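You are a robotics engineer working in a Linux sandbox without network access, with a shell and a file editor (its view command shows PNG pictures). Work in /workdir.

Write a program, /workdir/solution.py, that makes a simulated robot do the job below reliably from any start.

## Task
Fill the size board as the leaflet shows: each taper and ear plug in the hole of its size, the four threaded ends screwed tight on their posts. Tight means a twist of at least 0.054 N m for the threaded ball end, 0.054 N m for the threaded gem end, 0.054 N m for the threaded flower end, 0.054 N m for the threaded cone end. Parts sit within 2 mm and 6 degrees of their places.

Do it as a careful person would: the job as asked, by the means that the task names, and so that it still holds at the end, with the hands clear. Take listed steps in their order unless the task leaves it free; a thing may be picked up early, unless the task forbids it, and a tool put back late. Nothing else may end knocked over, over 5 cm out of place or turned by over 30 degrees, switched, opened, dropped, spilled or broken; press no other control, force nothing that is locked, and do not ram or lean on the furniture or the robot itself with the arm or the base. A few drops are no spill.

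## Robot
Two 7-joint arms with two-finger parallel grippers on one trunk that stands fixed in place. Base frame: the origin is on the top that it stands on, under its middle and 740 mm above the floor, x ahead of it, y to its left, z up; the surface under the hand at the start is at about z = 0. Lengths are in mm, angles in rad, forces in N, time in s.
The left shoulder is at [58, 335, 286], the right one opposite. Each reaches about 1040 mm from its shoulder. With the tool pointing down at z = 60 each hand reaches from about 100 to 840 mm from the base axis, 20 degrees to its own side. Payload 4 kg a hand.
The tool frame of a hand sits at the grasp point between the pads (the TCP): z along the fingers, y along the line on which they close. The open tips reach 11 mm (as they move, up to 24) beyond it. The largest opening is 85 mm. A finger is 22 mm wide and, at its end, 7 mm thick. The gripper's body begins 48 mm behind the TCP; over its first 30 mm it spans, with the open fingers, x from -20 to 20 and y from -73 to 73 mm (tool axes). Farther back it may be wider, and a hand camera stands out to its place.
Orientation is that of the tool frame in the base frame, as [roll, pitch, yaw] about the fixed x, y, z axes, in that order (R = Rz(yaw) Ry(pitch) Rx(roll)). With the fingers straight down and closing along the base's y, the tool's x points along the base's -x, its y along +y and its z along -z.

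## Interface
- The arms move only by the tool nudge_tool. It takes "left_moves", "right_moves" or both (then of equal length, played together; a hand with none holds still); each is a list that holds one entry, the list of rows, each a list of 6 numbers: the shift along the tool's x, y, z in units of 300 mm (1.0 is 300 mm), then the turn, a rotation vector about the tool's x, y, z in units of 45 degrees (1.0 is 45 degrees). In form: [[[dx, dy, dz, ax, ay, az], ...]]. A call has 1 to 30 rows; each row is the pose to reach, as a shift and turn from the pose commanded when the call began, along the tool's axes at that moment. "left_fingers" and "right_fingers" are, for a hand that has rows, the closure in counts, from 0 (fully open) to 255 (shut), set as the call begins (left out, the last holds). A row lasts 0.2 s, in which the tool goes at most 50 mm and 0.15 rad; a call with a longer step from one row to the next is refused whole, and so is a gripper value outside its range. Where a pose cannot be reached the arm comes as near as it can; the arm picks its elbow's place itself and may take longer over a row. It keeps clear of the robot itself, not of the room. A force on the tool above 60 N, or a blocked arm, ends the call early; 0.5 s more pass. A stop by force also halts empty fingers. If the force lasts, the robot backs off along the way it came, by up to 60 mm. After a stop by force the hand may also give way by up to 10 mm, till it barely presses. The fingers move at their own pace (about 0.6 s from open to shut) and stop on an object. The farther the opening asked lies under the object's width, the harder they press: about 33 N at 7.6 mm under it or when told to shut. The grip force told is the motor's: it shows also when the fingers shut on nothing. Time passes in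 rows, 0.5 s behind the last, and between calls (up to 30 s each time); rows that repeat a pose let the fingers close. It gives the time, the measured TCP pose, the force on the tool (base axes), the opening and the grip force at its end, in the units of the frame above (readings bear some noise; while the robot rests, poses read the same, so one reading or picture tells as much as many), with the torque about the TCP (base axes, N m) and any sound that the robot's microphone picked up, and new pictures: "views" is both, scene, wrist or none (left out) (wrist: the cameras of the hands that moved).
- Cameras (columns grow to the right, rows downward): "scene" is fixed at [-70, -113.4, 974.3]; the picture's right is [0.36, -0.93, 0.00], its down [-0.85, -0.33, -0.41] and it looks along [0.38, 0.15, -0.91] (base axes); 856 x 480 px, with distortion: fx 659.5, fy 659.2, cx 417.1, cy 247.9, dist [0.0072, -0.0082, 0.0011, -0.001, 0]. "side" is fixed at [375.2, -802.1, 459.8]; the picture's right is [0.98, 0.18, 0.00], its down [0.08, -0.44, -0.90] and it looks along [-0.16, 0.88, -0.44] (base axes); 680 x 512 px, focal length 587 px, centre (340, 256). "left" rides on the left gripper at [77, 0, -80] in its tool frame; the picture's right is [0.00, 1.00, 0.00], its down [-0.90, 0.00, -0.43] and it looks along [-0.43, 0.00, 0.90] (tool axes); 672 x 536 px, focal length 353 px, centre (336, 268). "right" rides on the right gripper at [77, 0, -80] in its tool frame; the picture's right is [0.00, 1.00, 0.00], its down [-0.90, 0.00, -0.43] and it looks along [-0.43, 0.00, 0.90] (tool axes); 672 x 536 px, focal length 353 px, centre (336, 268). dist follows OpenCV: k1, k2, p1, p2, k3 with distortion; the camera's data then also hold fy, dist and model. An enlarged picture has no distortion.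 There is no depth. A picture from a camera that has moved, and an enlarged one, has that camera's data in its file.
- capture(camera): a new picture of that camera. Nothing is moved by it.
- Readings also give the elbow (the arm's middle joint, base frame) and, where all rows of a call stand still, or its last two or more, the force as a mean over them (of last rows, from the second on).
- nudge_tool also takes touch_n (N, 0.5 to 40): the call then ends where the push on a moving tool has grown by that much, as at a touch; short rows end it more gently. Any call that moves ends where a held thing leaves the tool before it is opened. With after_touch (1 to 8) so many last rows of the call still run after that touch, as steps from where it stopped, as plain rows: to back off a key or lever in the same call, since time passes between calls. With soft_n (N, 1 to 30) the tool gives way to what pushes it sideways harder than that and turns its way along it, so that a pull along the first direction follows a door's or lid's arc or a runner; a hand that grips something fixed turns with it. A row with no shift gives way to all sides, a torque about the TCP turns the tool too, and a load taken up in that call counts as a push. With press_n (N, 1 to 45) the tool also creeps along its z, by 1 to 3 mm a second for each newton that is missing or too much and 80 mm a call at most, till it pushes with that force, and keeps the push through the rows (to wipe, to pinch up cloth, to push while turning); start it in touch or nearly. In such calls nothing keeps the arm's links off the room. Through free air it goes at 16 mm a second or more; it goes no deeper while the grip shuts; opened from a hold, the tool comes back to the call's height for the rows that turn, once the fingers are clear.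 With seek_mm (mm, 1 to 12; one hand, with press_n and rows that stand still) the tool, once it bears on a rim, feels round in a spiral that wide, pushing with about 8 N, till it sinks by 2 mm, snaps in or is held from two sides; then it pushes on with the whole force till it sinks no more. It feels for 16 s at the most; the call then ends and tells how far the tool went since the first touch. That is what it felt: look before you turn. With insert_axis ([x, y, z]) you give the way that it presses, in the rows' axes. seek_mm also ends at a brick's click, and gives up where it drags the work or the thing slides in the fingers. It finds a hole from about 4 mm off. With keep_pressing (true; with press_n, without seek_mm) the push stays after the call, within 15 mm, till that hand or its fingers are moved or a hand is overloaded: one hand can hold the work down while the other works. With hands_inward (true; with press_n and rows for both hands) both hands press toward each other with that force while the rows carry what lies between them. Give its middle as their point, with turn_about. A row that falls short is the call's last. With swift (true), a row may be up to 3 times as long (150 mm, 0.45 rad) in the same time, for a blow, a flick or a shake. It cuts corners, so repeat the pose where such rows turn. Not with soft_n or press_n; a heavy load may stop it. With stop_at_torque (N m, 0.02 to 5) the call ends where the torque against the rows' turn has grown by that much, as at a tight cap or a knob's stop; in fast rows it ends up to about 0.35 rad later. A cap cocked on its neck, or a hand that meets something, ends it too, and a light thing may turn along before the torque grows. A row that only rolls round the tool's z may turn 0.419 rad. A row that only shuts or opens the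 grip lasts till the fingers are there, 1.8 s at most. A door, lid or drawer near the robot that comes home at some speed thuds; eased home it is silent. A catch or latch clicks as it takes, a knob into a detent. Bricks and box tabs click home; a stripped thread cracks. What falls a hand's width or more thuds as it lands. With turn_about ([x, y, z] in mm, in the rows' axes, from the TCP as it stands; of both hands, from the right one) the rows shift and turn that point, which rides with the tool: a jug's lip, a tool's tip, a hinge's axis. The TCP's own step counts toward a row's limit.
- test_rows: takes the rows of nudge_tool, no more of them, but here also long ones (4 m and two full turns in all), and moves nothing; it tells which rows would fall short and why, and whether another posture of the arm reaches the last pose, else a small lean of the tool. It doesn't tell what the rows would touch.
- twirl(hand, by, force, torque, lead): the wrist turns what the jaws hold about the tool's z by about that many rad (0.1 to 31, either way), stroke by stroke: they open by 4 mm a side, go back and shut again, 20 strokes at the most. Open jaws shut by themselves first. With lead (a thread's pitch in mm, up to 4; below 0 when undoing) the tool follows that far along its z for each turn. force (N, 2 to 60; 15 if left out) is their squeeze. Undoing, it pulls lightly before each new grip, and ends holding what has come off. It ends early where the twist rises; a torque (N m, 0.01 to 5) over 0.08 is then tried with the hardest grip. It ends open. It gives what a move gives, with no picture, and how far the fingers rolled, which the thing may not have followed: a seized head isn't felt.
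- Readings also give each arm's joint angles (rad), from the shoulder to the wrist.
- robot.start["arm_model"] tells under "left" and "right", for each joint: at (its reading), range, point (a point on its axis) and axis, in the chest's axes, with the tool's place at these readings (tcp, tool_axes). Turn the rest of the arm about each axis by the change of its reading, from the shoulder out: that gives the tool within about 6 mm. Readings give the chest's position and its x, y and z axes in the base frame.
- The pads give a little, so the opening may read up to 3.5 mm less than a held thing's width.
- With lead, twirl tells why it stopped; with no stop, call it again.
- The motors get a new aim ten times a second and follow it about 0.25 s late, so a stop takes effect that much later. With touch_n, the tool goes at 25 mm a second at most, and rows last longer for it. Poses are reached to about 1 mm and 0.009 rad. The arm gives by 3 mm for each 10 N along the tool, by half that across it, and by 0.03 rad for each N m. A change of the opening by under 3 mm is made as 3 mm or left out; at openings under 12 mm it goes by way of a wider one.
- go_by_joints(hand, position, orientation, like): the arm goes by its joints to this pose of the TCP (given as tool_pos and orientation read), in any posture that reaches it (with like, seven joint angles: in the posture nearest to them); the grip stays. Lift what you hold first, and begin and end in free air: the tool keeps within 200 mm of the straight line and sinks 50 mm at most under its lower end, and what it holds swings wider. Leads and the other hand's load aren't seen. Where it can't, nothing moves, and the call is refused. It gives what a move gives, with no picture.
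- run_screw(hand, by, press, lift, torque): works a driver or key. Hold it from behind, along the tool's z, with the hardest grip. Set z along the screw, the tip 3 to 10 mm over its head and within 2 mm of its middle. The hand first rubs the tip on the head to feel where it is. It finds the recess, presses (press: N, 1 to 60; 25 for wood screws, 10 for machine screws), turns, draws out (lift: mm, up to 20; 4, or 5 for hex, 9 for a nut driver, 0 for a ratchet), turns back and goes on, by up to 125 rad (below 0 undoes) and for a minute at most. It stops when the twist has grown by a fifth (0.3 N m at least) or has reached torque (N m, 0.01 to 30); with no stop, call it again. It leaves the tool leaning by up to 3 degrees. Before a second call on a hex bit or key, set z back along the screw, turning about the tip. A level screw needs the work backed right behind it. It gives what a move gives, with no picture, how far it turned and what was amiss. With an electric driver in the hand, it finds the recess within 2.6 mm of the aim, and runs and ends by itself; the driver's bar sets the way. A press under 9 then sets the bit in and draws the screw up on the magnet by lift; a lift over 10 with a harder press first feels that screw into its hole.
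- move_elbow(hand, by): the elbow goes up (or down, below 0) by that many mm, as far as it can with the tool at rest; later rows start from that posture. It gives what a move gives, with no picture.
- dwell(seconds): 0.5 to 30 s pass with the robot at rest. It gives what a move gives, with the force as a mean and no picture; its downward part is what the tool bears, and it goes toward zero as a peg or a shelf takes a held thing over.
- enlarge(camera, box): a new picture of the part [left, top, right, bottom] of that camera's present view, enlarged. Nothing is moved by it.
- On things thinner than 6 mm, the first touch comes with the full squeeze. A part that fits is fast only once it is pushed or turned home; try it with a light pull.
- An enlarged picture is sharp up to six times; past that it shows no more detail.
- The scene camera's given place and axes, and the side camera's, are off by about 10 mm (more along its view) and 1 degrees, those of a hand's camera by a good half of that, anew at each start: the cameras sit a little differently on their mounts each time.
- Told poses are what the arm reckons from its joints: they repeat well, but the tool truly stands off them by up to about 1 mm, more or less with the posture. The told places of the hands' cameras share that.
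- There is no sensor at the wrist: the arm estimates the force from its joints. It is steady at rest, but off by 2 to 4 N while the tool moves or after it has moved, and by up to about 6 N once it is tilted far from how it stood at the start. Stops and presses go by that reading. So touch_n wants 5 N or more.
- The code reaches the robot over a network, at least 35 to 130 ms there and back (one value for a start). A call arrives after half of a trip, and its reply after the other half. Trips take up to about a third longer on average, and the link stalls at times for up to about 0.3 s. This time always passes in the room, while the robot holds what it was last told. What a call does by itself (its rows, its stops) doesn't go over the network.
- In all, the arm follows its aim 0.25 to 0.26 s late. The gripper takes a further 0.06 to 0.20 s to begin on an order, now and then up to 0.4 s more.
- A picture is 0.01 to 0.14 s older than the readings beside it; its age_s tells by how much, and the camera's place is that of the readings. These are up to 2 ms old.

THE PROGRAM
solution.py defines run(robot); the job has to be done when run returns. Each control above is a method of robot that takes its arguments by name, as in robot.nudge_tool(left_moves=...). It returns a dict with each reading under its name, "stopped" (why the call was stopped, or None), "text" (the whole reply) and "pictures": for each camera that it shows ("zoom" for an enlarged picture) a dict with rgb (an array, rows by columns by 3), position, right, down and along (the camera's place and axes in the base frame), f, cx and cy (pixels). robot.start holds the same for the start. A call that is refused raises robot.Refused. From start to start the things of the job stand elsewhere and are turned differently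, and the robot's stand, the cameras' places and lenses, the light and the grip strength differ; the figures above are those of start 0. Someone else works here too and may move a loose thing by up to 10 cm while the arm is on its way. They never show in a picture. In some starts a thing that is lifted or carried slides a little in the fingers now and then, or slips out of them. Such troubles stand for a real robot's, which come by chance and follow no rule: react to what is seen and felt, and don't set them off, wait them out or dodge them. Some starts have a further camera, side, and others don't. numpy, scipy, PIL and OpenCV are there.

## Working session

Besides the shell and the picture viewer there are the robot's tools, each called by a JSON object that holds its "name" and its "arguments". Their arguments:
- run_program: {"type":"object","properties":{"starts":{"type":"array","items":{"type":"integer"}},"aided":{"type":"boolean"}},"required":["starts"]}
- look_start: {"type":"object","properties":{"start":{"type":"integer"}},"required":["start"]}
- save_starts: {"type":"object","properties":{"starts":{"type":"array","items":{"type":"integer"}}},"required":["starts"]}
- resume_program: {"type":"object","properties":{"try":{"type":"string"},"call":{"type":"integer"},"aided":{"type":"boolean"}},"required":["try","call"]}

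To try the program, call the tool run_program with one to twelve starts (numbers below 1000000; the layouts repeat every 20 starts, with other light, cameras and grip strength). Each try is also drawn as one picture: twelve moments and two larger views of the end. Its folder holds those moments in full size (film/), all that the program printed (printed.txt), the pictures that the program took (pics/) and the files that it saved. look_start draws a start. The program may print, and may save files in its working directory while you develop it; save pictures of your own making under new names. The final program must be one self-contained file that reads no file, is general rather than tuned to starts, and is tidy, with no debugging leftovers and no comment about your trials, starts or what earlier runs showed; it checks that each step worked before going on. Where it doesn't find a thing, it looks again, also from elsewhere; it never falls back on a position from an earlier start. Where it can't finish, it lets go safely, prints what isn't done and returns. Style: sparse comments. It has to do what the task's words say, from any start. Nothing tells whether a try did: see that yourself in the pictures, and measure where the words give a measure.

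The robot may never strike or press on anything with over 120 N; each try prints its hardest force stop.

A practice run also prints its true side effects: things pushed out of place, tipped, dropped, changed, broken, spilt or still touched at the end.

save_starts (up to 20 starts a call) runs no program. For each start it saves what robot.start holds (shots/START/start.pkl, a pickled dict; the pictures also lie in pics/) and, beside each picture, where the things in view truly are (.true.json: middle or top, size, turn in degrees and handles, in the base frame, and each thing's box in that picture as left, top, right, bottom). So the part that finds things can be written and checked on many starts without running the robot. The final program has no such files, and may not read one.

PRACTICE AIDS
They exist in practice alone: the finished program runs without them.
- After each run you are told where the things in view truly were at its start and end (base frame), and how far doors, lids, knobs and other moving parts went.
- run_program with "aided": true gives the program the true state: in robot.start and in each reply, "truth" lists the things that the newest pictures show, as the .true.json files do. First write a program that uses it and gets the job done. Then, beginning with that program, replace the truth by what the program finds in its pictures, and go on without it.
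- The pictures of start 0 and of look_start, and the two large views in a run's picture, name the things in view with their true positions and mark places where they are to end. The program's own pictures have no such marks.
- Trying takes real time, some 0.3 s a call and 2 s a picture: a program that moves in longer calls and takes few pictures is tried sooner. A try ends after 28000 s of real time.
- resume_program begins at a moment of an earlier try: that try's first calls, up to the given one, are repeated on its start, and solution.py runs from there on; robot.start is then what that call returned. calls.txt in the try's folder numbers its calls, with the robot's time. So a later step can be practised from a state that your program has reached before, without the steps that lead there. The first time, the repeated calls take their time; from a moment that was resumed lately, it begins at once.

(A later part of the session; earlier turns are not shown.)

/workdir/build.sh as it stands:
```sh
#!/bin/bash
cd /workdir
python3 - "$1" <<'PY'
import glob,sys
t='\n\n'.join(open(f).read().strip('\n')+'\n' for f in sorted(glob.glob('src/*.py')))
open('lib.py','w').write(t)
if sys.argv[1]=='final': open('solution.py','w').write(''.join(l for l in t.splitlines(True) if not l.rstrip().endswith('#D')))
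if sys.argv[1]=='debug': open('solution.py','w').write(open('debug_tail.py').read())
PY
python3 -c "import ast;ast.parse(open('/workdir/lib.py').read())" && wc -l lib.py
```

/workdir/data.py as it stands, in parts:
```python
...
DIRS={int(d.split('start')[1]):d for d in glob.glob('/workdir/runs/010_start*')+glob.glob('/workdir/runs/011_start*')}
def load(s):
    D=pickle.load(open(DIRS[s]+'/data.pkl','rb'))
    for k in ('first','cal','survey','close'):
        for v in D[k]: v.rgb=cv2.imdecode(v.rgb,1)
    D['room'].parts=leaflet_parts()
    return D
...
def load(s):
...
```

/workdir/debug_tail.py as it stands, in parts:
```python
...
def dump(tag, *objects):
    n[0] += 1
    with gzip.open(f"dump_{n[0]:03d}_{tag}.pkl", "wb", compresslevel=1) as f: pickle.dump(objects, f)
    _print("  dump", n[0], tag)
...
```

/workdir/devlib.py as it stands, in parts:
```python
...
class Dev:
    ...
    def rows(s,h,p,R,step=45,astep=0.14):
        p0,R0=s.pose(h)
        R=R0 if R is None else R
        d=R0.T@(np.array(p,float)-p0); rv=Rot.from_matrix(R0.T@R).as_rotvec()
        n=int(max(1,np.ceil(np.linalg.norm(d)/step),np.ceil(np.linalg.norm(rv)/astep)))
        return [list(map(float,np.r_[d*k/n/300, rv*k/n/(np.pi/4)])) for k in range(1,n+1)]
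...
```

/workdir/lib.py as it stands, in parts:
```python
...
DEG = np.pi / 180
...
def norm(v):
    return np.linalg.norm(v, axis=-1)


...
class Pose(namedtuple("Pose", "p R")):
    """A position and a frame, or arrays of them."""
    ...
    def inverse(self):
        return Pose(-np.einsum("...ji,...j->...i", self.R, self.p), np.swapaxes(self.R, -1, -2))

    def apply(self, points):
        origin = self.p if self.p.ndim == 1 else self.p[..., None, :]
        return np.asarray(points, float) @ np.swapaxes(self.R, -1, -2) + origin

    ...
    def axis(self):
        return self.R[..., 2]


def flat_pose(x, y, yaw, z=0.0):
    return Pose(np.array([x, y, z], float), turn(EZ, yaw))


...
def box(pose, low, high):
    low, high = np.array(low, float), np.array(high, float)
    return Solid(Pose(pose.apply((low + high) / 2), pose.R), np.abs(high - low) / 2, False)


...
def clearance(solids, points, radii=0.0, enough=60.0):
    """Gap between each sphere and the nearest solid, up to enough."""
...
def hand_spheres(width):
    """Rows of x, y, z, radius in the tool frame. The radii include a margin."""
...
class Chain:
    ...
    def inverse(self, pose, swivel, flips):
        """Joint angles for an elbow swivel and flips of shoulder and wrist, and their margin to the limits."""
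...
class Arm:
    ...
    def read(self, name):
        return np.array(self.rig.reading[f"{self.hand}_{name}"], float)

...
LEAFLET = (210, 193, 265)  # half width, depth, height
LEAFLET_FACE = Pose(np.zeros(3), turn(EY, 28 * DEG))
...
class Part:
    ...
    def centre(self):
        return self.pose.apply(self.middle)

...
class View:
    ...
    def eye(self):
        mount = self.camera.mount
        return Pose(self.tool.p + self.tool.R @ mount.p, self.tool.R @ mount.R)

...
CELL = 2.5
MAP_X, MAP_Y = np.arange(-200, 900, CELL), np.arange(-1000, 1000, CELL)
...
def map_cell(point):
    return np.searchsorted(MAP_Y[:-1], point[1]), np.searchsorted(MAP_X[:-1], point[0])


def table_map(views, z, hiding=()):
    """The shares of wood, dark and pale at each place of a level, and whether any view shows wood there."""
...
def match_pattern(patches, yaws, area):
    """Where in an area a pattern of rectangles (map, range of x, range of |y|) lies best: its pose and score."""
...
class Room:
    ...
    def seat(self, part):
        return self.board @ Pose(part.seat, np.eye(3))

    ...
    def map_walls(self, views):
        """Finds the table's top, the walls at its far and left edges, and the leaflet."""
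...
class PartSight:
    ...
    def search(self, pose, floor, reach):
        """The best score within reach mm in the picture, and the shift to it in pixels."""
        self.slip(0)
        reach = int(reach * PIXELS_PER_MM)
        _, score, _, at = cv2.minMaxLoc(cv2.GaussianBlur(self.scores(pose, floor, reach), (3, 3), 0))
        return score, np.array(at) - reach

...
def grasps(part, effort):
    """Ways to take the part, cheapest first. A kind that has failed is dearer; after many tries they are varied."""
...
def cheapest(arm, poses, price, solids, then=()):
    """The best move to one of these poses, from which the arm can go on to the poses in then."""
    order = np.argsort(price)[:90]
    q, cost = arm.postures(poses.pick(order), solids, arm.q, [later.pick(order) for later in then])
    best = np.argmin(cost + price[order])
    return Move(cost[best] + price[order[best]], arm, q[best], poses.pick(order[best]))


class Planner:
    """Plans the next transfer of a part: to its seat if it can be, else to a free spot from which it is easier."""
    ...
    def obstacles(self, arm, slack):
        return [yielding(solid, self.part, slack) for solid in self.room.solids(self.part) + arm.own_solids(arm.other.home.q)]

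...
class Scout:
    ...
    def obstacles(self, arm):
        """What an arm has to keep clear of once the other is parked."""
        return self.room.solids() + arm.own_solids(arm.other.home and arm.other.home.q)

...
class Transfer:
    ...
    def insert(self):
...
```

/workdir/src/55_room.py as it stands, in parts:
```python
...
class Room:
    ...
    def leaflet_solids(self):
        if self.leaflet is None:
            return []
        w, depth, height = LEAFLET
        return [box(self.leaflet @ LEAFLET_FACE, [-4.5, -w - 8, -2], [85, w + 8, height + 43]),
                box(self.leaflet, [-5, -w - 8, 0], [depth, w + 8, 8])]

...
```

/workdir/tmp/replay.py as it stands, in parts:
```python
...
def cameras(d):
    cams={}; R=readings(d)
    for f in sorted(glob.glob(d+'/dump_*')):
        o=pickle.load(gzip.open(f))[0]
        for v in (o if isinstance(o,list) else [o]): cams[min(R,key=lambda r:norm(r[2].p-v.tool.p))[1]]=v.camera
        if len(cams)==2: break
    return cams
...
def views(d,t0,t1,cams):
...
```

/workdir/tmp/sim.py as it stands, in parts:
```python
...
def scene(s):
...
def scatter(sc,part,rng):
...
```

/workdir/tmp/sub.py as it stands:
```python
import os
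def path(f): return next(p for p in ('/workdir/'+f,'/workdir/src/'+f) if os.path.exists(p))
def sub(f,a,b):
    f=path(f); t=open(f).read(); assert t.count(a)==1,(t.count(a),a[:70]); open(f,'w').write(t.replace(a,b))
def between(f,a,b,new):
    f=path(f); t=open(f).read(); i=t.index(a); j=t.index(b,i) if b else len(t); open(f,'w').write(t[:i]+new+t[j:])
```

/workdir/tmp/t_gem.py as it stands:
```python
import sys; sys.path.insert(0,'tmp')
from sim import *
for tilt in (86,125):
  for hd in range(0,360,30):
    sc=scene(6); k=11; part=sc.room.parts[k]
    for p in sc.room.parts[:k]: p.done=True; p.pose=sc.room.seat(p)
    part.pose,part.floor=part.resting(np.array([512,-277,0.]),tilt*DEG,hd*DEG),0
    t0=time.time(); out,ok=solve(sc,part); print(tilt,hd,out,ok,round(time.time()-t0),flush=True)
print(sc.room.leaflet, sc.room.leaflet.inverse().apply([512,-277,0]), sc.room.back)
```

View /workdir/tmp/o.png

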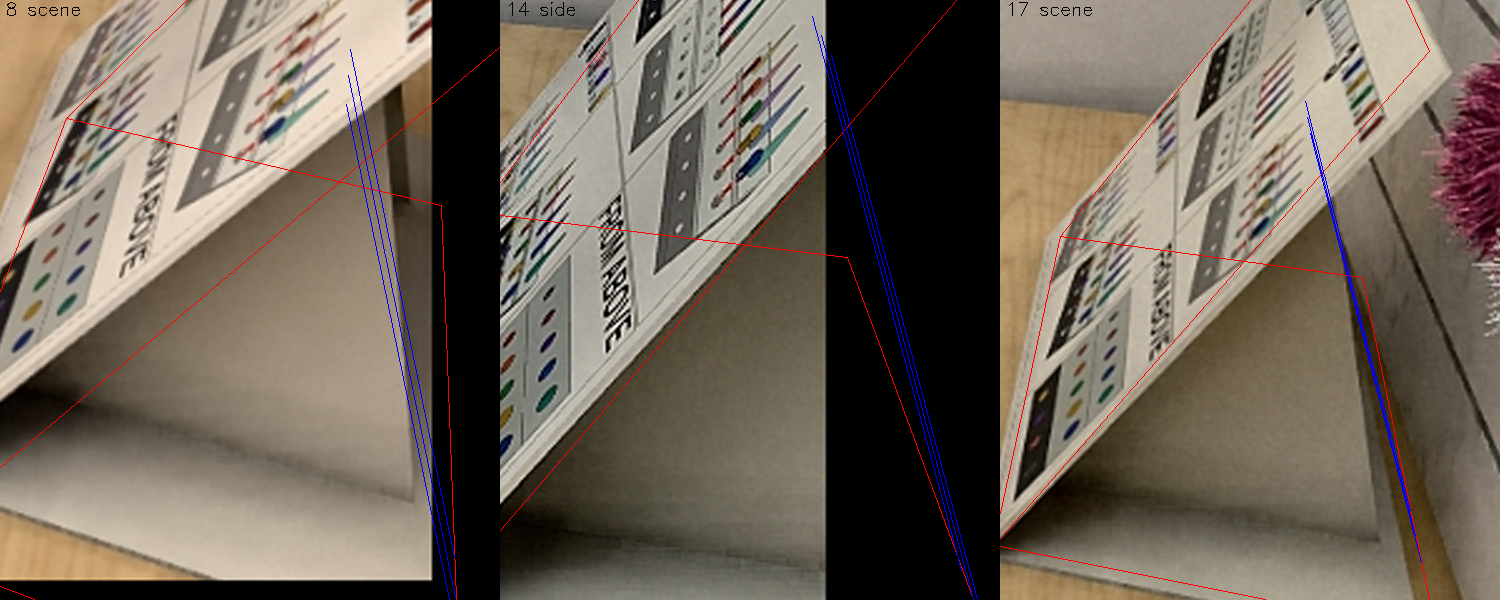

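```bash
cd /workdir && python3 - <<'E'
import sys; sys.path.insert(0,'tmp')
from sub import *
sub('src/55_room.py','''        w, depth, height = LEAFLET
        return [box(self.leaflet @ LEAFLET_FACE, [-4.5, -w - 8, -2], [85, w + 8, height + 43]),
                box(self.leaflet, [-5, -w - 8, 0], [depth, w + 8, 8])]''','''        (w, depth, height), face = LEAFLET, self.leaflet @ LEAFLET_FACE
        return [box(face, [-4.5, -w - 8, -2], [10, w + 8, height + 43]),
                box(face, [0, -145, 0], [170, 145, height + 43]),  # its prop
                box(self.leaflet, [-5, -w - 8, 0], [depth, w + 8, 4])]''')
E
./build.sh debug; python3 tmp/t_gem.py; python3 tmp/t_rack2.py runs/032_start4026 runs/032_start4114 runs/032_start4137 runs/029_start3152 runs/029_start3131 | cut -c1-60
```

```text
2031 lib.py
86 0 ['r:aside(10)[z400]', 'l:standing(5)', 'l:board(2)'] True 5
86 30 ['r:aside(11)', 'l:standing(8)', 'l:board(2)'] True 6
86 60 ['r:lying(11)', 'r:standing(7)', 'r:board(3)'] True 4
86 90 ['r:lying(8)[z278]', 'r:standing(7)', 'r:board(2)'] True 4
86 120 ['r:aside(11)[z274]', 'r:standing(7)[try01]', 'l:board(2)'] True 6
86 150 ['r:aside(10)[z274]', 'r:standing(6)', 'l:board(2)'] True 5
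86 180 ['r:aside(10)', 'r:standing(7)', 'l:board(3)'] True 5
86 210 ['r:aside(11)[z274]', 'l:standing(5)', 'l:board(2)'] True 5
86 240 ['r:standing(9)', 'r:board(3)'] True 2
86 270 ['r:standing(8)', 'r:board(3)'] True 2
86 300 ['r:aside(10)', 'r:standing(7)', 'r:board(3)'] True 5
86 330 ['r:aside(11)[z274]', 'l:standing(6)', 'l:board(2)'] True 5
125 0 ['r:aside(9)[z400]', 'r:standing(11)', 'l:board(2)'] True 4
125 30 ['r:aside(10)', 'r:standing(13)', '!no way loaded', 'l:lying(6)', 'l:standing(7)', 'l:board(2)'] True 12
125 60 ['r:aside(9)', 'r:standing(13)', 'r:board(3)'] True 4
125 90 ['r:aside(9)', 'r:standing(13)', 'r:board(3)'] True 4
125 120 ['r:aside(10)[z274]', 'r:standing(12)[try01]', 'l:board(2)'] True 6
125 150 ['r:aside(9)[z274]', 'r:standing(11)[z281]', 'l:board(2)'] True 5
125 180 ['r:aside(9)', 'r:standing(14)', 'l:board(3)'] True 4
125 210 ['r:aside(10)[z274]', 'l:standing(10)', 'l:board(2)'] True 5
125 240 ['r:standing(14)', 'l:board(2)'] True 2
125 270 ['r:standing(13)', 'r:board(3)'] True 2
125 300 ['r:aside(10)', 'r:standing(12)', 'r:board(3)'] True 5
125 330 ['r:aside(10)[z274]', 'l:lying(4)', 'l:standing(5)', 'l:board(2)'] True 6
Pose(p=array([470., -45.,   0.]), R=array([[ 1.  ,  0.09,  0.  ],
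       [-0.09,  1.  ,  0.  ],
       [ 0.  ,  0.  ,  1.  ]])) [  62.06 -227.46    0.  ] 705.0
runs/032_start4026
   0 [467.5 -47.5] 700.0 470.0 -730.0 [267.5 127.5] -17 [ 29
   524 [467.5 -47.5] 700.0 470.0 -730.0 [267.5 127.5] -17 [ 
   1098 [467.5 -47.5] 700.0 470.0 -730.0 [267.5 127.5] -17 [
   1951 [467.5 -47.5] 700.0 470.0 -730.0 [260. 135.] -15 [ 2
   2184 [467.5 -47.5] 700.0 470.0 -730.0 [260. 135.] -14 [ 2
   2886 [467.5 -47.5] 700.0 470.0 -730.0 [260. 135.] -15 [ 2
   3788 [467.5 -47.5] 700.0 470.0 -730.0 [260. 135.] -15 [ 2
   4502 [467.5 -47.5] 700.0 470.0 -730.0 [260. 135.] -15 [ 2Traceback (most recent call last):
  File "/workdir/tmp/t_rack2.py", line 7, in <module>
    cams=cameras(d); room=pickle.load(gzip.open(sorted(glob.glob(d+'/dump_*_board.pkl'))[0]))[1]
                                                ~~~~~~~~~~~~~~~~~~~~~~~~~~~~~~~~~~~~~~~~^^^
IndexError: list index out of range
```

```bash
cd /workdir && cat > tmp/t_leaf.py <<'E'
import sys,os; sys.path.insert(0,'tmp')
from replay import *
ims=[]
for d in sys.argv[1:]:
    cams=cameras(d); room=pickle.load(gzip.open(sorted(glob.glob(d+'/dump_*_board.pkl'))[0]))[1]
    b=[float(l.split()[-1]) for l in open(d+'/trace.txt') if l.startswith('PART')][0]; over=views(d,0,40,cams)[:2]
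    V=[v for v in views(d,0,b,cams) if 'zoom' in v.file and v.eye.p[2]>260]
    room.map_walls(over+V); L=room.leaflet; print(d,L.p,np.degrees(np.arctan2(L.R[1,0],L.R[0,0])))
    w,dk,pl,wood=table_map(over+V,0); im=(np.dstack([w,pl,wood*.6])*255).astype(np.uint8); j,i=map_cell(L.p); im=cv2.resize(im[j-110:j+110,i-25:i+95],None,fx=3,fy=3,interpolation=cv2.INTER_NEAREST)
    c=(L.apply([[0,210,0],[0,-210,0],[193,-210,0],[193,210,0]])[:,:2]-[MAP_X[i-25],MAP_Y[j-110]])/CELL*3+1; cv2.polylines(im,[c.astype(np.int32)],True,(255,255,255)); ims.append(im)
cv2.imwrite('tmp/o.png',np.hstack(ims)[...,::-1])
E
python3 tmp/t_leaf.py runs/032_start4026 runs/032_start4137 runs/029_start3152 runs/029_start3131
```

```text
runs/032_start4026 [467.5 -47.5   0. ] -5.0
runs/032_start4137 [492.5 -25.    0. ] 0.0
runs/029_start3152 [477.5 -82.5   0. ] 3.0000000000000004
runs/029_start3131 [ 480.  -112.5    0. ] 4.0
```

View /workdir/tmp/o.png

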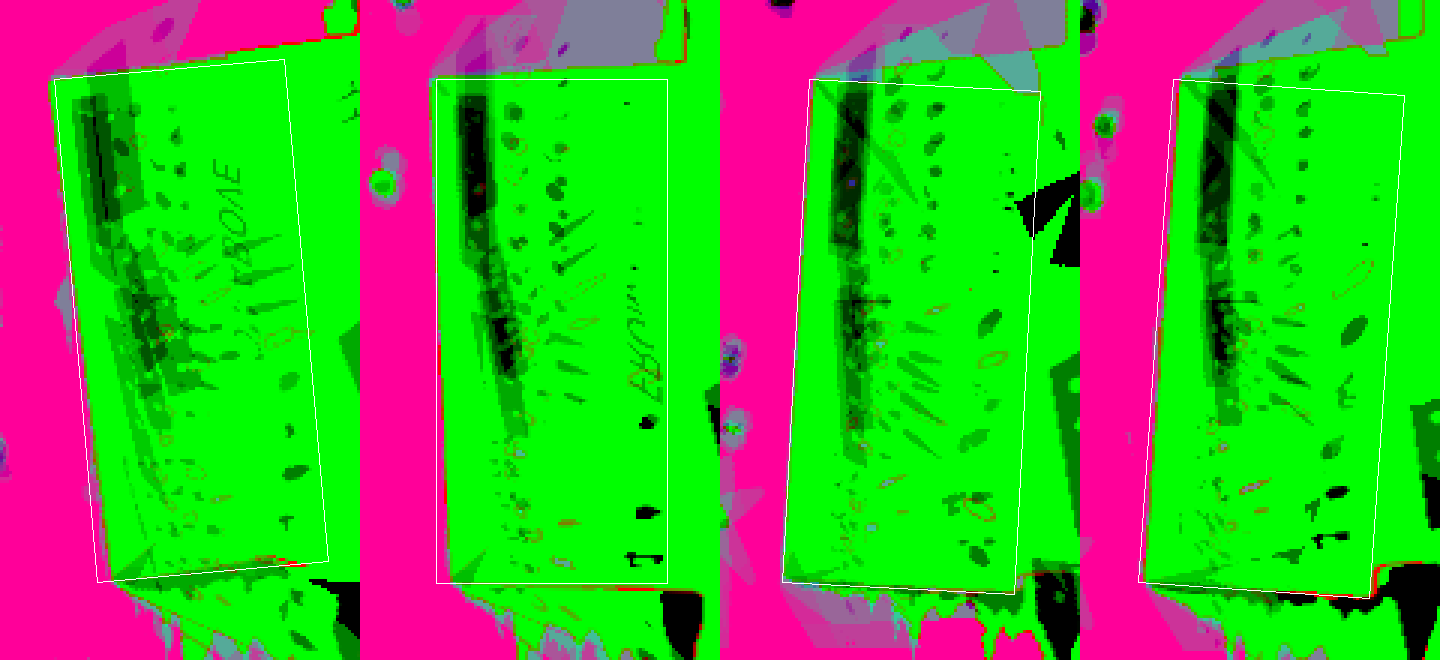

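```bash
cd /workdir && cat > tmp/t_leaf2.py <<'E'
import sys,os; sys.path.insert(0,'tmp')
from replay import *
TR={2:(541,-16,0),3:(579,-69,-6),8:(561,25,-2),11:(579,-107,4),12:(573,-79,3),14:(567,-68,2),17:(588,-29,-2),19:(599,-19,1)}
if not os.path.exists('tmp/leaves.pkl'):
  out={}
  for d in sorted(glob.glob('runs/032_*')+glob.glob('runs/029_*')+glob.glob('runs/023_*')):
    fs=sorted(glob.glob(d+'/dump_*_board.pkl')); cams=cameras(d)
    if not fs or len(cams)<2: continue
    room=pickle.load(gzip.open(fs[0]))[1]
    b=[float(l.split()[-1]) for l in open(d+'/trace.txt') if l.startswith('PART')][0]; over=views(d,0,40,cams)[:2]
    V=[v for v in views(d,0,b,cams) if 'zoom' in v.file and v.eye.p[2]>260]
    for n,W in enumerate((over,over+V)):
        room.map_walls(W); out[int(d.split('start')[1]),n]=(table_map(W,0)[2].astype(np.float16),room.wood,room.table)
  pickle.dump(out,open('tmp/leaves.pkl','wb'))
D=pickle.load(open('tmp/leaves.pkl','rb')); w,depth,_=LEAFLET
def turned(patches,span,area,fine):
    pose,_=match_pattern(patches,np.arange(-span,span,10)*DEG,area)
    return match_pattern(patches,np.arctan2(pose.R[1,0],pose.R[0,0])+fine*DEG,area)
for (s,n),(pale,wood,table) in D.items():
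    pale=pale.astype(np.float32); o=f'{s:5} {s%20:2} {n}'
    A=[(pale, (2, 20), (0, w - 3)), (~wood, (20, depth - 20), (0, w - 3)), (wood, (-20, -2), (0, w)),(wood, (0, 60), (w + 3, w + 25)), (~wood, (3, 60), (w - 25, w - 3))]
    B=[(pale, (0, 8), (0, w)), (~wood, (20, depth - 20), (0, w - 3)), (wood, (-8, 0), (0, w)),(wood, (0, 30), (w, w + 12)), (~wood, (0, 30), (w - 12, w))]
    for P,fine in ((A,np.arange(-5,6)),(A,np.arange(-8,9)),(B,np.arange(-8,9))):
        L,sc=turned(P,40,table,fine); yaw=np.degrees(np.arctan2(L.R[1,0],L.R[0,0]))
        if s%20 in TR:
            x,y,a=TR[s%20]; e=(flat_pose(x,y,a*DEG)@flat_pose(-96.5,0,0)).inverse().apply(L.p); o+=f' | err {e[0]:5.1f} {e[1]:5.1f} {yaw-a:3.0f} {sc:.2f}'
        else: o+=f' |     {L.p[0]:5.0f} {L.p[1]:5.0f} {yaw:3.0f} {sc:.2f}'
    print(o,flush=True)
E
time python3 tmp/t_leaf2.py
```

```text
  384  4 0 |       470   -60   0 0.91 |       470   -60   0 0.91 |       472   -68   1 0.79
  384  4 1 |       470   -58   0 0.94 |       470   -58   0 0.94 |       472   -60  -1 0.85
  529  9 0 |       422    42  10 0.90 |       422    42  10 0.90 |       422    40  10 0.80
  529  9 1 |       420    42  10 0.93 |       420    42  10 0.93 |       422    40  10 0.84
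  892 12 0 | err   0.7  -3.5   1 0.90 | err   0.7  -3.5   1 0.90 | err   0.7  -3.5   1 0.82
  892 12 1 | err   0.9   1.5   0 0.92 | err   0.9   1.5   0 0.92 | err   0.8  -1.0   0 0.88
 3002  2 0 | err   0.5   1.0   0 0.91 | err   0.5   1.0   0 0.91 | err   0.5  -4.0   1 0.82
 3002  2 1 | err   0.5   3.5   0 0.94 | err   0.5   3.5   0 0.94 | err   3.0   1.0   1 0.88
 3023  3 0 | err  -0.7   1.4   1 0.87 | err  -0.7   1.4   1 0.87 | err  -0.4  -1.1   1 0.79
 3023  3 1 | err  -0.9   3.8   1 0.90 | err  -0.9   3.8   1 0.90 | err  -0.7   1.4   1 0.84
 3044  4 0 |       470   -65   0 0.88 |       470   -65   0 0.88 |       470   -70   1 0.76
 3044  4 1 |       470   -60   0 0.94 |       470   -60   0 0.94 |       470   -60  -1 0.84
 3089  9 0 |       422    42  10 0.94 |       422    42  10 0.94 |       425    40  10 0.83
 3089  9 1 |       422    45   9 0.96 |       422    45   9 0.96 |       425    42   9 0.88
 3110 10 0 |       490    30   2 0.88 |       490    30   2 0.88 |       490    28   2 0.83
 3110 10 1 |       490    32   2 0.91 |       490    32   2 0.91 |       490    30   2 0.86
 3131 11 0 | err  -0.7  -6.2   0 0.80 | err  -0.7  -6.2   0 0.80 | err   1.6  -8.9  -0 0.74
 3131 11 1 | err  -2.6   1.4   0 0.82 | err  -2.6   1.4   0 0.82 | err  -0.3  -1.2   1 0.79
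 3152 12 0 | err   0.7  -3.5   1 0.93 | err   0.7  -3.5   1 0.93 | err   0.7  -3.5   1 0.88
 3152 12 1 | err   0.9   1.5   0 0.98 | err   0.9   1.5   0 0.98 | err   0.8  -1.0   1 0.92
 4001  1 0 |       452  -125   0 0.87 |       452  -125   0 0.87 |       452  -125  -1 0.76
 4001  1 1 |       455  -120  -1 0.92 |       455  -120  -1 0.92 |       455  -120  -1 0.81
 4026  6 0 |       468   -50  -6 0.84 |       468   -50  -6 0.84 |       468   -52  -6 0.77
 4026  6 1 |       468   -48  -5 0.85 |       468   -48  -5 0.85 |       470   -50  -6 0.79
 4047  7 0 |       415    75   9 0.98 |       415    75   9 0.98 |       415    72   9 0.90
 4047  7 1 |       415    75   9 0.97 |       415    75   9 0.97 |       415    72   9 0.93
 4070 10 0 |       488    30   2 0.84 |       488    30   2 0.84 |       490    28   2 0.79
 4070 10 1 |       488    30   2 0.85 |       488    30   2 0.85 |       490    28   2 0.82
 4093 13 0 |       492    40   4 0.88 |       492    40   4 0.88 |       492    38   4 0.79
 4093 13 1 |       490    42   4 0.89 |       490    42   4 0.89 |       492    40   4 0.83
 4137 17 0 | err   1.0  -1.8   2 0.86 | err   1.0  -1.8   2 0.86 | err   3.6  -4.2   0 0.78
 4137 17 1 | err   0.9   0.7   2 0.87 | err   0.9   0.7   2 0.87 | err   3.5  -1.7   0 0.80
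real	2m15.702s
user	2m13.406s
sys	0m2.367s
```

```bash
cd /workdir && (ROLL=1 timeout 560 python3 tmp/sim.py drop 1000 1090 > tmp/r1.txt 2>&1 & ROLL=1 timeout 560 python3 tmp/sim.py drop 1090 1180 > tmp/r2.txt 2>&1; wait); grep -h "False\|^n " tmp/r1.txt tmp/r2.txt | cut -c1-200; tail -n1 tmp/r1.txt tmp/r2.txt | cut -c1-100
```

```text
1001 L 13 18 mm ear plug [636. 655.  10.] b [332. 585.] 86 -31 !no grasp gets  False
1008 L 3 16 mm taper [218. 556.   8.] b [-85. 586.] 90 -6 !no grasp gets  False
1014 L 6 14 mm ear plug [ 697. -297.    8.] b [ 391. -169.] 86 -87 !no grasp gets  False
1047 L 1 16 mm ear plug [112. 306.   9.] b [-191.  387.] 86 66 !no grasp gets  False
1048 L 7 threaded ball end [ 72. 273.   7.] b [-183.  203.] 88 79 !no grasp gets  False
1051 L 1 threaded ball end [109. 508.   7.] b [-194.  589.] 88 37 !no grasp gets  False
1054 L 3 12 mm taper [693. 302.   6.] b [389. 331.] 90 -97 !no grasp gets  False
1058 L 14 12 mm taper [681. 309.   6.] b [375. 339.] 90 -76 !no grasp gets  False
1064 L 8 18 mm taper [421. 650.   9.] b [114. 580.] 90 -10 !no grasp gets  False
1075 L 13 threaded gem end [694. 504.   8.] b [390. 434.] 86 -52 !no grasp gets  False
1084 L 2 threaded gem end [217. 559.   8.] b [-89. 590.] 86 -10 !no grasp gets  False
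n 90 bad 11
1093 L 13 threaded ball end [693. 613.   7.] b [389. 543.] 88 -51 !no grasp gets  False
1096 L 6 threaded cone end [297. 459.   6.] b [ -5. 589.] 114 -9 !no grasp gets  False
1100 L 5 16 mm taper [389. 662.   8.] b [ 84. 592.] 90 2 !no grasp gets  False
1115 L 0 18 mm taper [281. 606.   9.] b [ 28. 586.] 90 3 !no grasp gets  False
1133 L 14 12 mm ear plug [496. 150.   7.] b [191. 180.] 86 -129 !no grasp gets  False
1159 L 4 threaded flower end [ 698. -482.    9.] b [ 393. -402.] 74 -125 !no grasp gets  False
n 90 bad 6
==> tmp/r1.txt <==
n 90 bad 11

==> tmp/r2.txt <==
n 90 bad 6
```

```bash
cd /workdir && cat > tmp/t_why.py <<'E'
import sys; sys.path.insert(0,'tmp')
from sim import *
import collections
for seed in map(int,sys.argv[1:]):
    rng=np.random.default_rng(seed); s=rng.choice(sorted(DIRS)); sc=scene(s); k=rng.integers(14); part=sc.room.parts[k]
    for p in sc.room.parts[:k]: p.done=True; p.pose=sc.room.seat(p)
    scatter(sc,part,rng); P=Planner(sc.room,sc.arms,part); rows=[]
    print(seed,'L',s,part.name,part.centre.round(),'back',sc.room.back,'left',sc.room.left)
    for e in range(1,10):
      for g in grasps(part,e):
        if g.goal!='aside': continue
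        for flip in (0,np.pi):
          pose=part.pose@g.hold@flat_pose(0,0,flip); sph=hand_spheres(g.width+5); c=pose.apply(sph[:,:3])
          for arm in sc.arms:
            S=P.obstacles(arm,4)+[arm.chain.column]
            gap=clearance(S[1:],c,sph[:,3]); rows.append((gap.min(),arm,g,pose,S,gap.argmin(),sph))
    rows.sort(key=lambda r:-r[0])
    for gap,arm,g,pose,S,i,sph in rows[:6]:
        away=-g.back*pose.axis
        which=int(np.argmin([clearance([x],pose.apply(sph[i:i+1,:3]))[0] for x in S[1:]]))+1
        free=cheapest(arm,Pose((pose.p+away)[None],pose.R[None]),np.zeros(1),[],[Pose(pose.p[None],pose.R[None])]).cost
        print('   ',arm.hand,round(float(gap),1),'solid',which,'/',len(S),'sphere',sph[i].round(),'axis',pose.axis.round(2),'post',cheapest(arm,Pose((pose.p+away)[None],pose.R[None]),np.zeros(1),S[:-1],[Pose(pose.p[None],pose.R[None])]).cost.round(1),'free',free.round(1))
E
ROLL=1 python3 tmp/t_why.py 1014 1054 1047 1048 1133 1159 1115 1064
```

```text
1014 L 6 14 mm ear plug [ 697. -297.    8.] back 705.0 left 467.5
    left -3.6 solid 1 / 53 sphere [-11. -20.  24.   1.] axis [ 0.79  0.17 -0.59] post inf free inf
    right -3.6 solid 1 / 53 sphere [-11. -20.  24.   1.] axis [ 0.79  0.17 -0.59] post 1.5 free 1.5
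    left -3.6 solid 1 / 53 sphere [11. 20. 24.  1.] axis [ 0.79  0.17 -0.59] post inf free inf
    right -3.6 solid 1 / 53 sphere [11. 20. 24.  1.] axis [ 0.79  0.17 -0.59] post 1.5 free 1.5
    left -5.9 solid 1 / 53 sphere [-11. -20.  24.   1.] axis [ 0.69  0.07 -0.72] post inf free inf
    right -5.9 solid 1 / 53 sphere [-11. -20.  24.   1.] axis [ 0.69  0.07 -0.72] post 1.4 free 1.4
1054 L 3 12 mm taper [693. 302.   6.] back 702.5 left 567.5
    left -34.8 solid 3 / 53 sphere [   0.    0. -215.   47.] axis [ 0.45 -0.08 -0.89] post inf free 1.0
    right -34.8 solid 3 / 53 sphere [   0.    0. -215.   47.] axis [ 0.45 -0.08 -0.89] post inf free inf
    left -35.1 solid 3 / 53 sphere [   0.    0. -215.   47.] axis [ 0.46 -0.   -0.89] post inf free 1.2
    right -35.1 solid 3 / 53 sphere [   0.    0. -215.   47.] axis [ 0.46 -0.   -0.89] post inf free inf
    left -35.9 solid 1 / 53 sphere [  80.    0. -103.   27.] axis [ 0.45 -0.08 -0.89] post inf free 1.2
    right -35.9 solid 1 / 53 sphere [  80.    0. -103.   27.] axis [ 0.45 -0.08 -0.89] post inf free inf
1047 L 1 16 mm ear plug [112. 306.   9.] back 702.5 left 517.5
    right 2.1 solid 51 / 53 sphere [-11. -13.  24.   1.] axis [-0.41  0.15 -0.9 ] post 1.6 free 1.3
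    right -0.1 solid 51 / 53 sphere [-11. -13.  24.   1.] axis [-0.55  0.15 -0.82] post 1.9 free 1.4
    right -0.4 solid 51 / 53 sphere [-11.  13.  24.   1.] axis [-0.69  0.41 -0.6 ] post 1.4 free 1.4
    right -0.4 solid 51 / 53 sphere [ 11. -13.  24.   1.] axis [-0.69  0.41 -0.6 ] post 1.7 free 1.7
    right -0.5 solid 51 / 53 sphere [-11. -13.  24.   1.] axis [-0.45  0.17 -0.88] post 1.5 free 1.4
    right -0.8 solid 51 / 53 sphere [-11. -13.  24.   1.] axis [-0.69  0.23 -0.69] post 1.4 free 1.4
1048 L 7 threaded ball end [ 72. 273.   7.] back 655.0 left 667.5
    right 0.8 solid 51 / 53 sphere [-11. -12.  24.   1.] axis [-0.1   0.5  -0.86] post 2.0 free 2.0
    right 0.5 solid 51 / 53 sphere [-11.  12.  24.   1.] axis [-0.03  0.73 -0.69] post 1.7 free 1.7
    right 0.5 solid 51 / 53 sphere [ 11. -12.  24.   1.] axis [-0.03  0.73 -0.69] post 1.9 free 1.9
    right -0.2 solid 51 / 53 sphere [-11. -12.  24.   1.] axis [-0.14  0.79 -0.59] post 2.0 free 2.0
    right -0.2 solid 51 / 53 sphere [11. 12. 24.  1.] axis [-0.14  0.79 -0.59] post 2.2 free 2.2
    right -0.9 solid 51 / 53 sphere [-11. -13.  24.   1.] axis [-0.21  0.48 -0.85] post 1.6 free 1.6
1133 L 14 12 mm ear plug [496. 150.   7.] back 690.0 left 567.5
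    left -0.0 solid 4 / 53 sphere [-11. -19.  24.   1.] axis [-0.14 -0.49 -0.86] post inf free 0.9
    right -0.0 solid 4 / 53 sphere [-11. -19.  24.   1.] axis [-0.14 -0.49 -0.86] post inf free inf
    left -0.0 solid 4 / 53 sphere [11. 19. 24.  1.] axis [-0.14 -0.49 -0.86] post inf free 1.1
    right -0.0 solid 4 / 53 sphere [11. 19. 24.  1.] axis [-0.14 -0.49 -0.86] post inf free inf
    left -1.2 solid 4 / 53 sphere [ -8. -16.  20.   4.] axis [ 0.03 -0.8  -0.59] post 1.0 free 1.0
    right -1.2 solid 4 / 53 sphere [ -8. -16.  20.   4.] axis [ 0.03 -0.8  -0.59] post inf free inf
1159 L 4 threaded flower end [ 698. -482.    9.] back 707.5 left 517.5
    left -0.5 solid 1 / 50 sphere [-11. -19.  24.   1.] axis [ 0.78 -0.02 -0.63] post inf free inf
    right -0.5 solid 1 / 50 sphere [-11. -19.  24.   1.] axis [ 0.78 -0.02 -0.63] post 2.1 free 2.1
    left -0.5 solid 1 / 50 sphere [11. 19. 24.  1.] axis [ 0.78 -0.02 -0.63] post inf free inf
    right -0.5 solid 1 / 50 sphere [11. 19. 24.  1.] axis [ 0.78 -0.02 -0.63] post 1.9 free 1.9
    left -1.5 solid 1 / 50 sphere [-11.  19.  24.   1.] axis [ 0.8  -0.12 -0.59] post inf free inf
    right -1.5 solid 1 / 50 sphere [-11.  19.  24.   1.] axis [ 0.8  -0.12 -0.59] post 2.1 free 2.1
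1115 L 0 18 mm taper [281. 606.   9.] back 652.5 left 615.0
    left -5.1 solid 2 / 53 sphere [-11.  47.  12.   1.] axis [ 0.    0.46 -0.89] post 4.9 free 2.6
    right -5.1 solid 2 / 53 sphere [-11.  47.  12.   1.] axis [ 0.    0.46 -0.89] post inf free inf
    left -5.6 solid 2 / 53 sphere [-11. -47.  12.   1.] axis [-0.    0.62 -0.78] post inf free inf
    right -5.6 solid 2 / 53 sphere [-11. -47.  12.   1.] axis [-0.    0.62 -0.78] post inf free inf
    left -6.6 solid 2 / 53 sphere [-47.  -8. -95.  16.] axis [-0.04  0.39 -0.92] post 2.1 free 2.1
    right -6.6 solid 2 / 53 sphere [-47.  -8. -95.  16.] axis [-0.04  0.39 -0.92] post inf free inf
1064 L 8 18 mm taper [421. 650.   9.] back 705.0 left 665.0
    left -0.3 solid 2 / 53 sphere [-47.   8. -95.  16.] axis [ 0.05  0.39 -0.92] post 1.6 free 1.6
    right -0.3 solid 2 / 53 sphere [-47.   8. -95.  16.] axis [ 0.05  0.39 -0.92] post inf free inf
    left -2.8 solid 2 / 53 sphere [-11.  47.  12.   1.] axis [ 0.14  0.61 -0.78] post 2.2 free 2.2
    right -2.8 solid 2 / 53 sphere [-11.  47.  12.   1.] axis [ 0.14  0.61 -0.78] post inf free inf
    left -3.0 solid 2 / 53 sphere [-11.  47.  12.   1.] axis [ 0.1   0.42 -0.9 ] post 1.8 free 1.8
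    right -3.0 solid 2 / 53 sphere [-11.  47.  12.   1.] axis [ 0.1   0.42 -0.9 ] post inf free inf
```

```bash
cd /workdir && cat > tmp/t_slips.py <<'E'
import glob,re,numpy as np
for d in sorted(glob.glob('runs/*/log.txt')):
    d=d[:-8]
    try: T=open(d+'/trace.txt').read().split('\n')
    except: continue
    L=open(d+'/log.txt').read().split('\n')
    S=[k for k,l in enumerate(L) if 'left the tool' in l]
    E=[k for k,l in enumerate(T) if 'left the tool' in l and l.startswith('Setback')]
    if len(S)!=len(E): continue
    for k,e in zip(S,E):
        g=lambda l:(float(l.split()[0]),np.array(re.search(r'\} \[(.*?)\]',l)[1].split(','),float))
        (t0,p0),(t1,p1)=g(L[k-1]),g(L[k])
        name=re.search('with the (.*?):',T[e])[1]
        seen=next((l for l in T[e:] if l.startswith('  seen')),None)
        if not seen: continue
        c=np.array(re.search(r'\[(.*?)\]',seen)[1].split(),float)
        print(d[5:],name[:20].ljust(20),L[k].split()[1][:5],'z',round(p1[2]),'v',round(np.linalg.norm(p1-p0)/max(t1-t0-1,.3)),'roll',round(np.linalg.norm((c-p1)[:2])),c.round())
E
python3 tmp/t_slips.py
```

```text
(no output)
```

```bash
cd /workdir && grep -h "held thing" runs/029_start3152/log.txt runs/023_*/log.txt | cut -c1-330 | head -5; grep -c "held thing" runs/*/log.txt | grep -v ":0" | head -40;  grep -c "held thing" runs/*/trace.txt | grep -v ":0" | head -40
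```

```text
622.1 go_by_joints left {} [428.9, 210.7, 154.6] [3.142, 0.007, -1.189] F [0.1, 1.7, -0.8] w 0.0 heard: thud | stopped (left hand): the held thing left the tool; the commanded pose is now the measured one
Setback with the 14 mm taper: stopped (left hand): the held thing left the tool; the commanded pose is now the measured one.
2572.2 nudge_tool right {'touch_n': 12} [307.5, -29.8, 112.6] [3.136, 0.073, 2.886] F [0.6, 0.6, 2.4] w 0.0 stopped in row 2 (right hand): the held thing left the tool; the commanded pose is now the measured one
Setback with the 16 mm ear plug: stopped in row 2 (right hand): the held thing left the tool; the commanded pose is now the measured one.
701.0 nudge_tool right {'touch_n': 12} [307.7, 3.6, 58.3] [-3.141, 0.047, 2.88] F [-0.4, -0.8, 1.7] w 0.0 stopped in row 2 (right hand): the held thing left the tool; the commanded pose is now the measured one
runs/015_start4/log.txt:5
runs/015_start5/log.txt:4
runs/015_start6/log.txt:6
runs/015_start7/log.txt:4
runs/016_start11/log.txt:2
runs/016_start12/log.txt:2
runs/016_start15/log.txt:2
runs/016_start9/log.txt:2
runs/023_start384/log.txt:2
runs/023_start650/log.txt:4
runs/023_start771/log.txt:2
runs/024_start1001/log.txt:5
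runs/024_start1073/log.txt:4
runs/024_start1115/log.txt:6
runs/024_start1136/log.txt:8
runs/026_start2014/log.txt:8
runs/026_start2046/log.txt:9
runs/026_start2057/log.txt:2
runs/028_start2046/log.txt:4
runs/029_start3089/log.txt:2
runs/029_start3110/log.txt:6
runs/029_start3152/log.txt:4
runs/032_start4001/log.txt:6
runs/032_start4070/log.txt:2
runs/015_start4/trace.txt:2
runs/015_start5/trace.txt:2
runs/015_start6/trace.txt:3
runs/015_start7/trace.txt:2
runs/016_start11/trace.txt:1
runs/016_start12/trace.txt:1
runs/016_start15/trace.txt:1
runs/016_start9/trace.txt:1
runs/023_start384/trace.txt:1
runs/023_start650/trace.txt:2
runs/023_start771/trace.txt:1
runs/024_start1001/trace.txt:2
runs/024_start1073/trace.txt:2
runs/024_start1115/trace.txt:3
runs/024_start1136/trace.txt:4
runs/026_start2014/trace.txt:4
runs/026_start2046/trace.txt:5
runs/026_start2057/trace.txt:1
runs/028_start2046/trace.txt:2
runs/029_start3089/trace.txt:1
runs/029_start3110/trace.txt:3
runs/029_start3152/trace.txt:2
runs/032_start4001/trace.txt:3
runs/032_start4070/trace.txt:1
```

```bash
cd /workdir && sed -i "s/if 'left the tool' in l\]$/if 'left the tool' in l and l[0].isdigit()]/; s/^    L=open(d+'\/log.txt').read().split('\\\\n')/    L=[l for l in open(d+'\/log.txt') if re.match(r'[\\\\d.]+ \\\\w+ (left|right) ',l)]/" tmp/t_slips.py && python3 tmp/t_slips.py
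```

```text
023_start384 12 mm ear plug       nudge z 58 v 16 roll 13 [320.   7.  26.]
023_start650 14 mm ear plug       go_by z 184 v 32 roll 111 [439. -94.   8.]
023_start650 threaded cone end    go_by z 121 v 46 roll 73 [ 444. -217.    6.]
023_start771 threaded gem end     go_by z 141 v 241 roll 275 [146. -94.   7.]
024_start1073 threaded ball end    go_by z 139 v 38 roll 61 [92. 66.  7.]
024_start1073 threaded cone end    go_by z 130 v 34 roll 70 [470. 291.   6.]
024_start1115 20 mm taper          go_by z 151 v 88 roll 50 [499. 403.   6.]
024_start1115 20 mm taper          go_by z 124 v 43 roll 88 [155.  -8.  10.]
024_start1115 threaded ball end    go_by z 92 v 69 roll 104 [ 407. -433.    7.]
024_start1136 12 mm taper          go_by z 282 v 42 roll 23 [162. 155.   6.]
024_start1136 20 mm ear plug       go_by z 159 v 194 roll 22 [277.  -8.  10.]
024_start1136 threaded cone end    go_by z 121 v 130 roll 44 [ 460. -143.    6.]
024_start1136 threaded cone end    go_by z 130 v 40 roll 74 [ 381. -164.    6.]
026_start2014 16 mm taper          go_by z 151 v 169 roll 33 [286. 168.  52.]
026_start2014 14 mm ear plug       nudge z 69 v 50 roll 31 [430. 330.   8.]
026_start2014 18 mm ear plug       go_by z 134 v 50 roll 0 [309. -72.  26.]
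026_start2014 18 mm ear plug       go_by z 72 v 61 roll 26 [120. 151.  10.]
026_start2046 12 mm ear plug       nudge z 130 v 12 roll 38 [309. -84.  24.]
026_start2046 16 mm ear plug       nudge z 74 v 35 roll 12 [ 314. -141.   28.]
026_start2046 16 mm ear plug       go_by z 140 v 61 roll 76 [153.  -7.  10.]
026_start2046 14 mm ear plug       go_by z 86 v 72 roll 30 [423. 279.   8.]
026_start2057 threaded ball end    go_by z 109 v 26 roll 36 [ 358. -452.    7.]
028_start2046 threaded gem end     go_by z 136 v 27 roll 38 [ 257. -350.   17.]
028_start2046 threaded cone end    go_by z 96 v 103 roll 17 [ 158. -510.    7.]
029_start3089 20 mm taper          go_by z 190 v 127 roll 88 [112. 144.   9.]
029_start3110 20 mm taper          nudge z 51 v 101 roll 17 [151. 157.   7.]
029_start3110 20 mm taper          go_by z 146 v 134 roll 10 [ 60. 156.  10.]
029_start3110 18 mm ear plug       go_by z 98 v 52 roll 18 [149. -30.  10.]
029_start3152 14 mm taper          go_by z 155 v 122 roll 26 [430. 237.  34.]
029_start3152 16 mm ear plug       nudge z 113 v 55 roll 105 [204.  -9.   8.]
032_start4001 12 mm ear plug       go_by z 181 v 222 roll 49 [333. -43.  34.]
032_start4001 12 mm ear plug       go_by z 140 v 39 roll 17 [244. 110.   6.]
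032_start4001 18 mm ear plug       go_by z 151 v 13 roll 122 [ 197. -248.   10.]
032_start4070 16 mm ear plug       go_by z 141 v 12 roll 43 [  88. -107.   10.]
```

```bash
cd /workdir && awk '$2>1400 && $2<1470' runs/033_start5126/calls.txt | tr '\n' ';'; ./build.sh debug; ls DROP
```

```text
655 1400.1 s nudge_tool;656 1401.8 s nudge_tool;657 1402.8 s nudge_tool;658 1405.6 s go_by_joints;659 1408.1 s go_by_joints;660 1417.7 s go_by_joints;661 1418.8 s dwell;662 1419.0 s enlarge;663 1421.8 s go_by_joints;664 1423.1 s go_by_joints;665 1424.2 s dwell;666 1424.3 s enlarge;667 1427.4 s go_by_joints;668 1428.6 s dwell;669 1428.7 s capture;670 1433.9 s go_by_joints;671 1437.3 s go_by_joints;672 1446.1 s go_by_joints;673 1447.3 s dwell;674 1447.4 s enlarge;675 1454.9 s go_by_joints;676 1456.0 s dwell;677 1456.1 s enlarge;678 1465.6 s go_by_joints;679 1466.7 s dwell;680 1466.9 s enlarge;2031 lib.pyls: cannot access 'DROP': No such file or directory
```

{"name": "resume_program", "arguments": {"try": "033_start5126", "call": 673}}

```text
start 5126: the program ran to its end; ended at 3137 s after 627 calls; force stops 0; side effects: none; picture: runs/034_start5126/film.png
truly, at the start (base frame, mm): stretching taper middle [251.0, 157.0, 37.0], turned -107.0 degrees; stone ear plug middle [119.0, -266.0, 10.0], turned 158.0 degrees; stretching taper middle [303.0, 164.0, 38.0], turned -107.0 degrees; stone ear plug middle [124.0, -200.0, 10.0], turned 103.0 degrees; stretching taper middle [237.0, 114.0, 40.0], turned -107.0 degrees; stone ear plug middle [30.0, -412.0, 10.0], turned 2.0 degrees; stretching taper middle [276.0, 78.0, 41.0], turned -107.0 degrees; stone ear plug middle [416.0, -465.0, 10.0], turned -69.0 degrees; stretching taper middle [175.0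, 32.0, 39.0], turned 2.0 degrees; stone ear plug middle [389.0, 51.0, 10.0], turned 110.0 degrees; threaded ball end middle [307.0, -475.0, 7.0], turned 57.0 degrees; threaded gem end middle [181.0, -375.0, 8.0], turned -58.0 degrees; threaded flower end middle [503.0, -397.0, 7.0], turned 180.0 degrees; threaded cone end middle [109.0, -497.0, 6.0], turned -56.0 degrees; pompom keyring middle [649.0, -460.0, 309.0], turned -94.0 degrees; suede tassel middle [649.0, 200.0, 305.0], turned -86.0 degrees
truly, at the end (base frame, mm): stretching taper middle [356.0, -46.0, 47.0], turned -73.0 degrees; stone ear plug middle [309.0, -46.0, 24.0], turned 38.0 degrees; stretching taper middle [356.0, -88.0, 48.0], turned -147.0 degrees; stone ear plug middle [309.0, -88.0, 24.0], turned 145.0 degrees; stretching taper middle [356.0, -130.0, 50.0], turned -157.0 degrees; stone ear plug middle [309.0, -130.0, 24.0], turned -140.0 degrees; stretching taper middle [356.0, -172.0, 51.0], turned -113.0 degrees; stone ear plug middle [309.0, -173.0, 24.0], turned 65.0 degrees; stretching taper middle [356.0, -215.0, 53.0], turned 21.0 degrees; stone ear plug middle [309.0, -215.0, 24.0], turned 38.0 degrees; threaded ball end middle [250.0, -55.0, 37.0], turned -6.0 degrees; threaded gem end middle [250.0, -105.0, 34.0], turned -6.0 degrees; threaded flower end middle [251.0, -156.0, 33.0], turned -116.0 degrees; threaded cone end middle [250.0, -205.0, 37.0], turned -71.0 degrees; pompom keyring middle [649.0, -460.0, 309.0], turned -94.0 degrees; pompom keyring middle [649.0, -550.0, 309.0], turned -89.0 degrees
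Setback with the 16 mm taper: it was elsewhere.
REFUSED it found no way there; nothing moved
REFUSED it found no way there; nothing moved
END real 908 cpu 103
```

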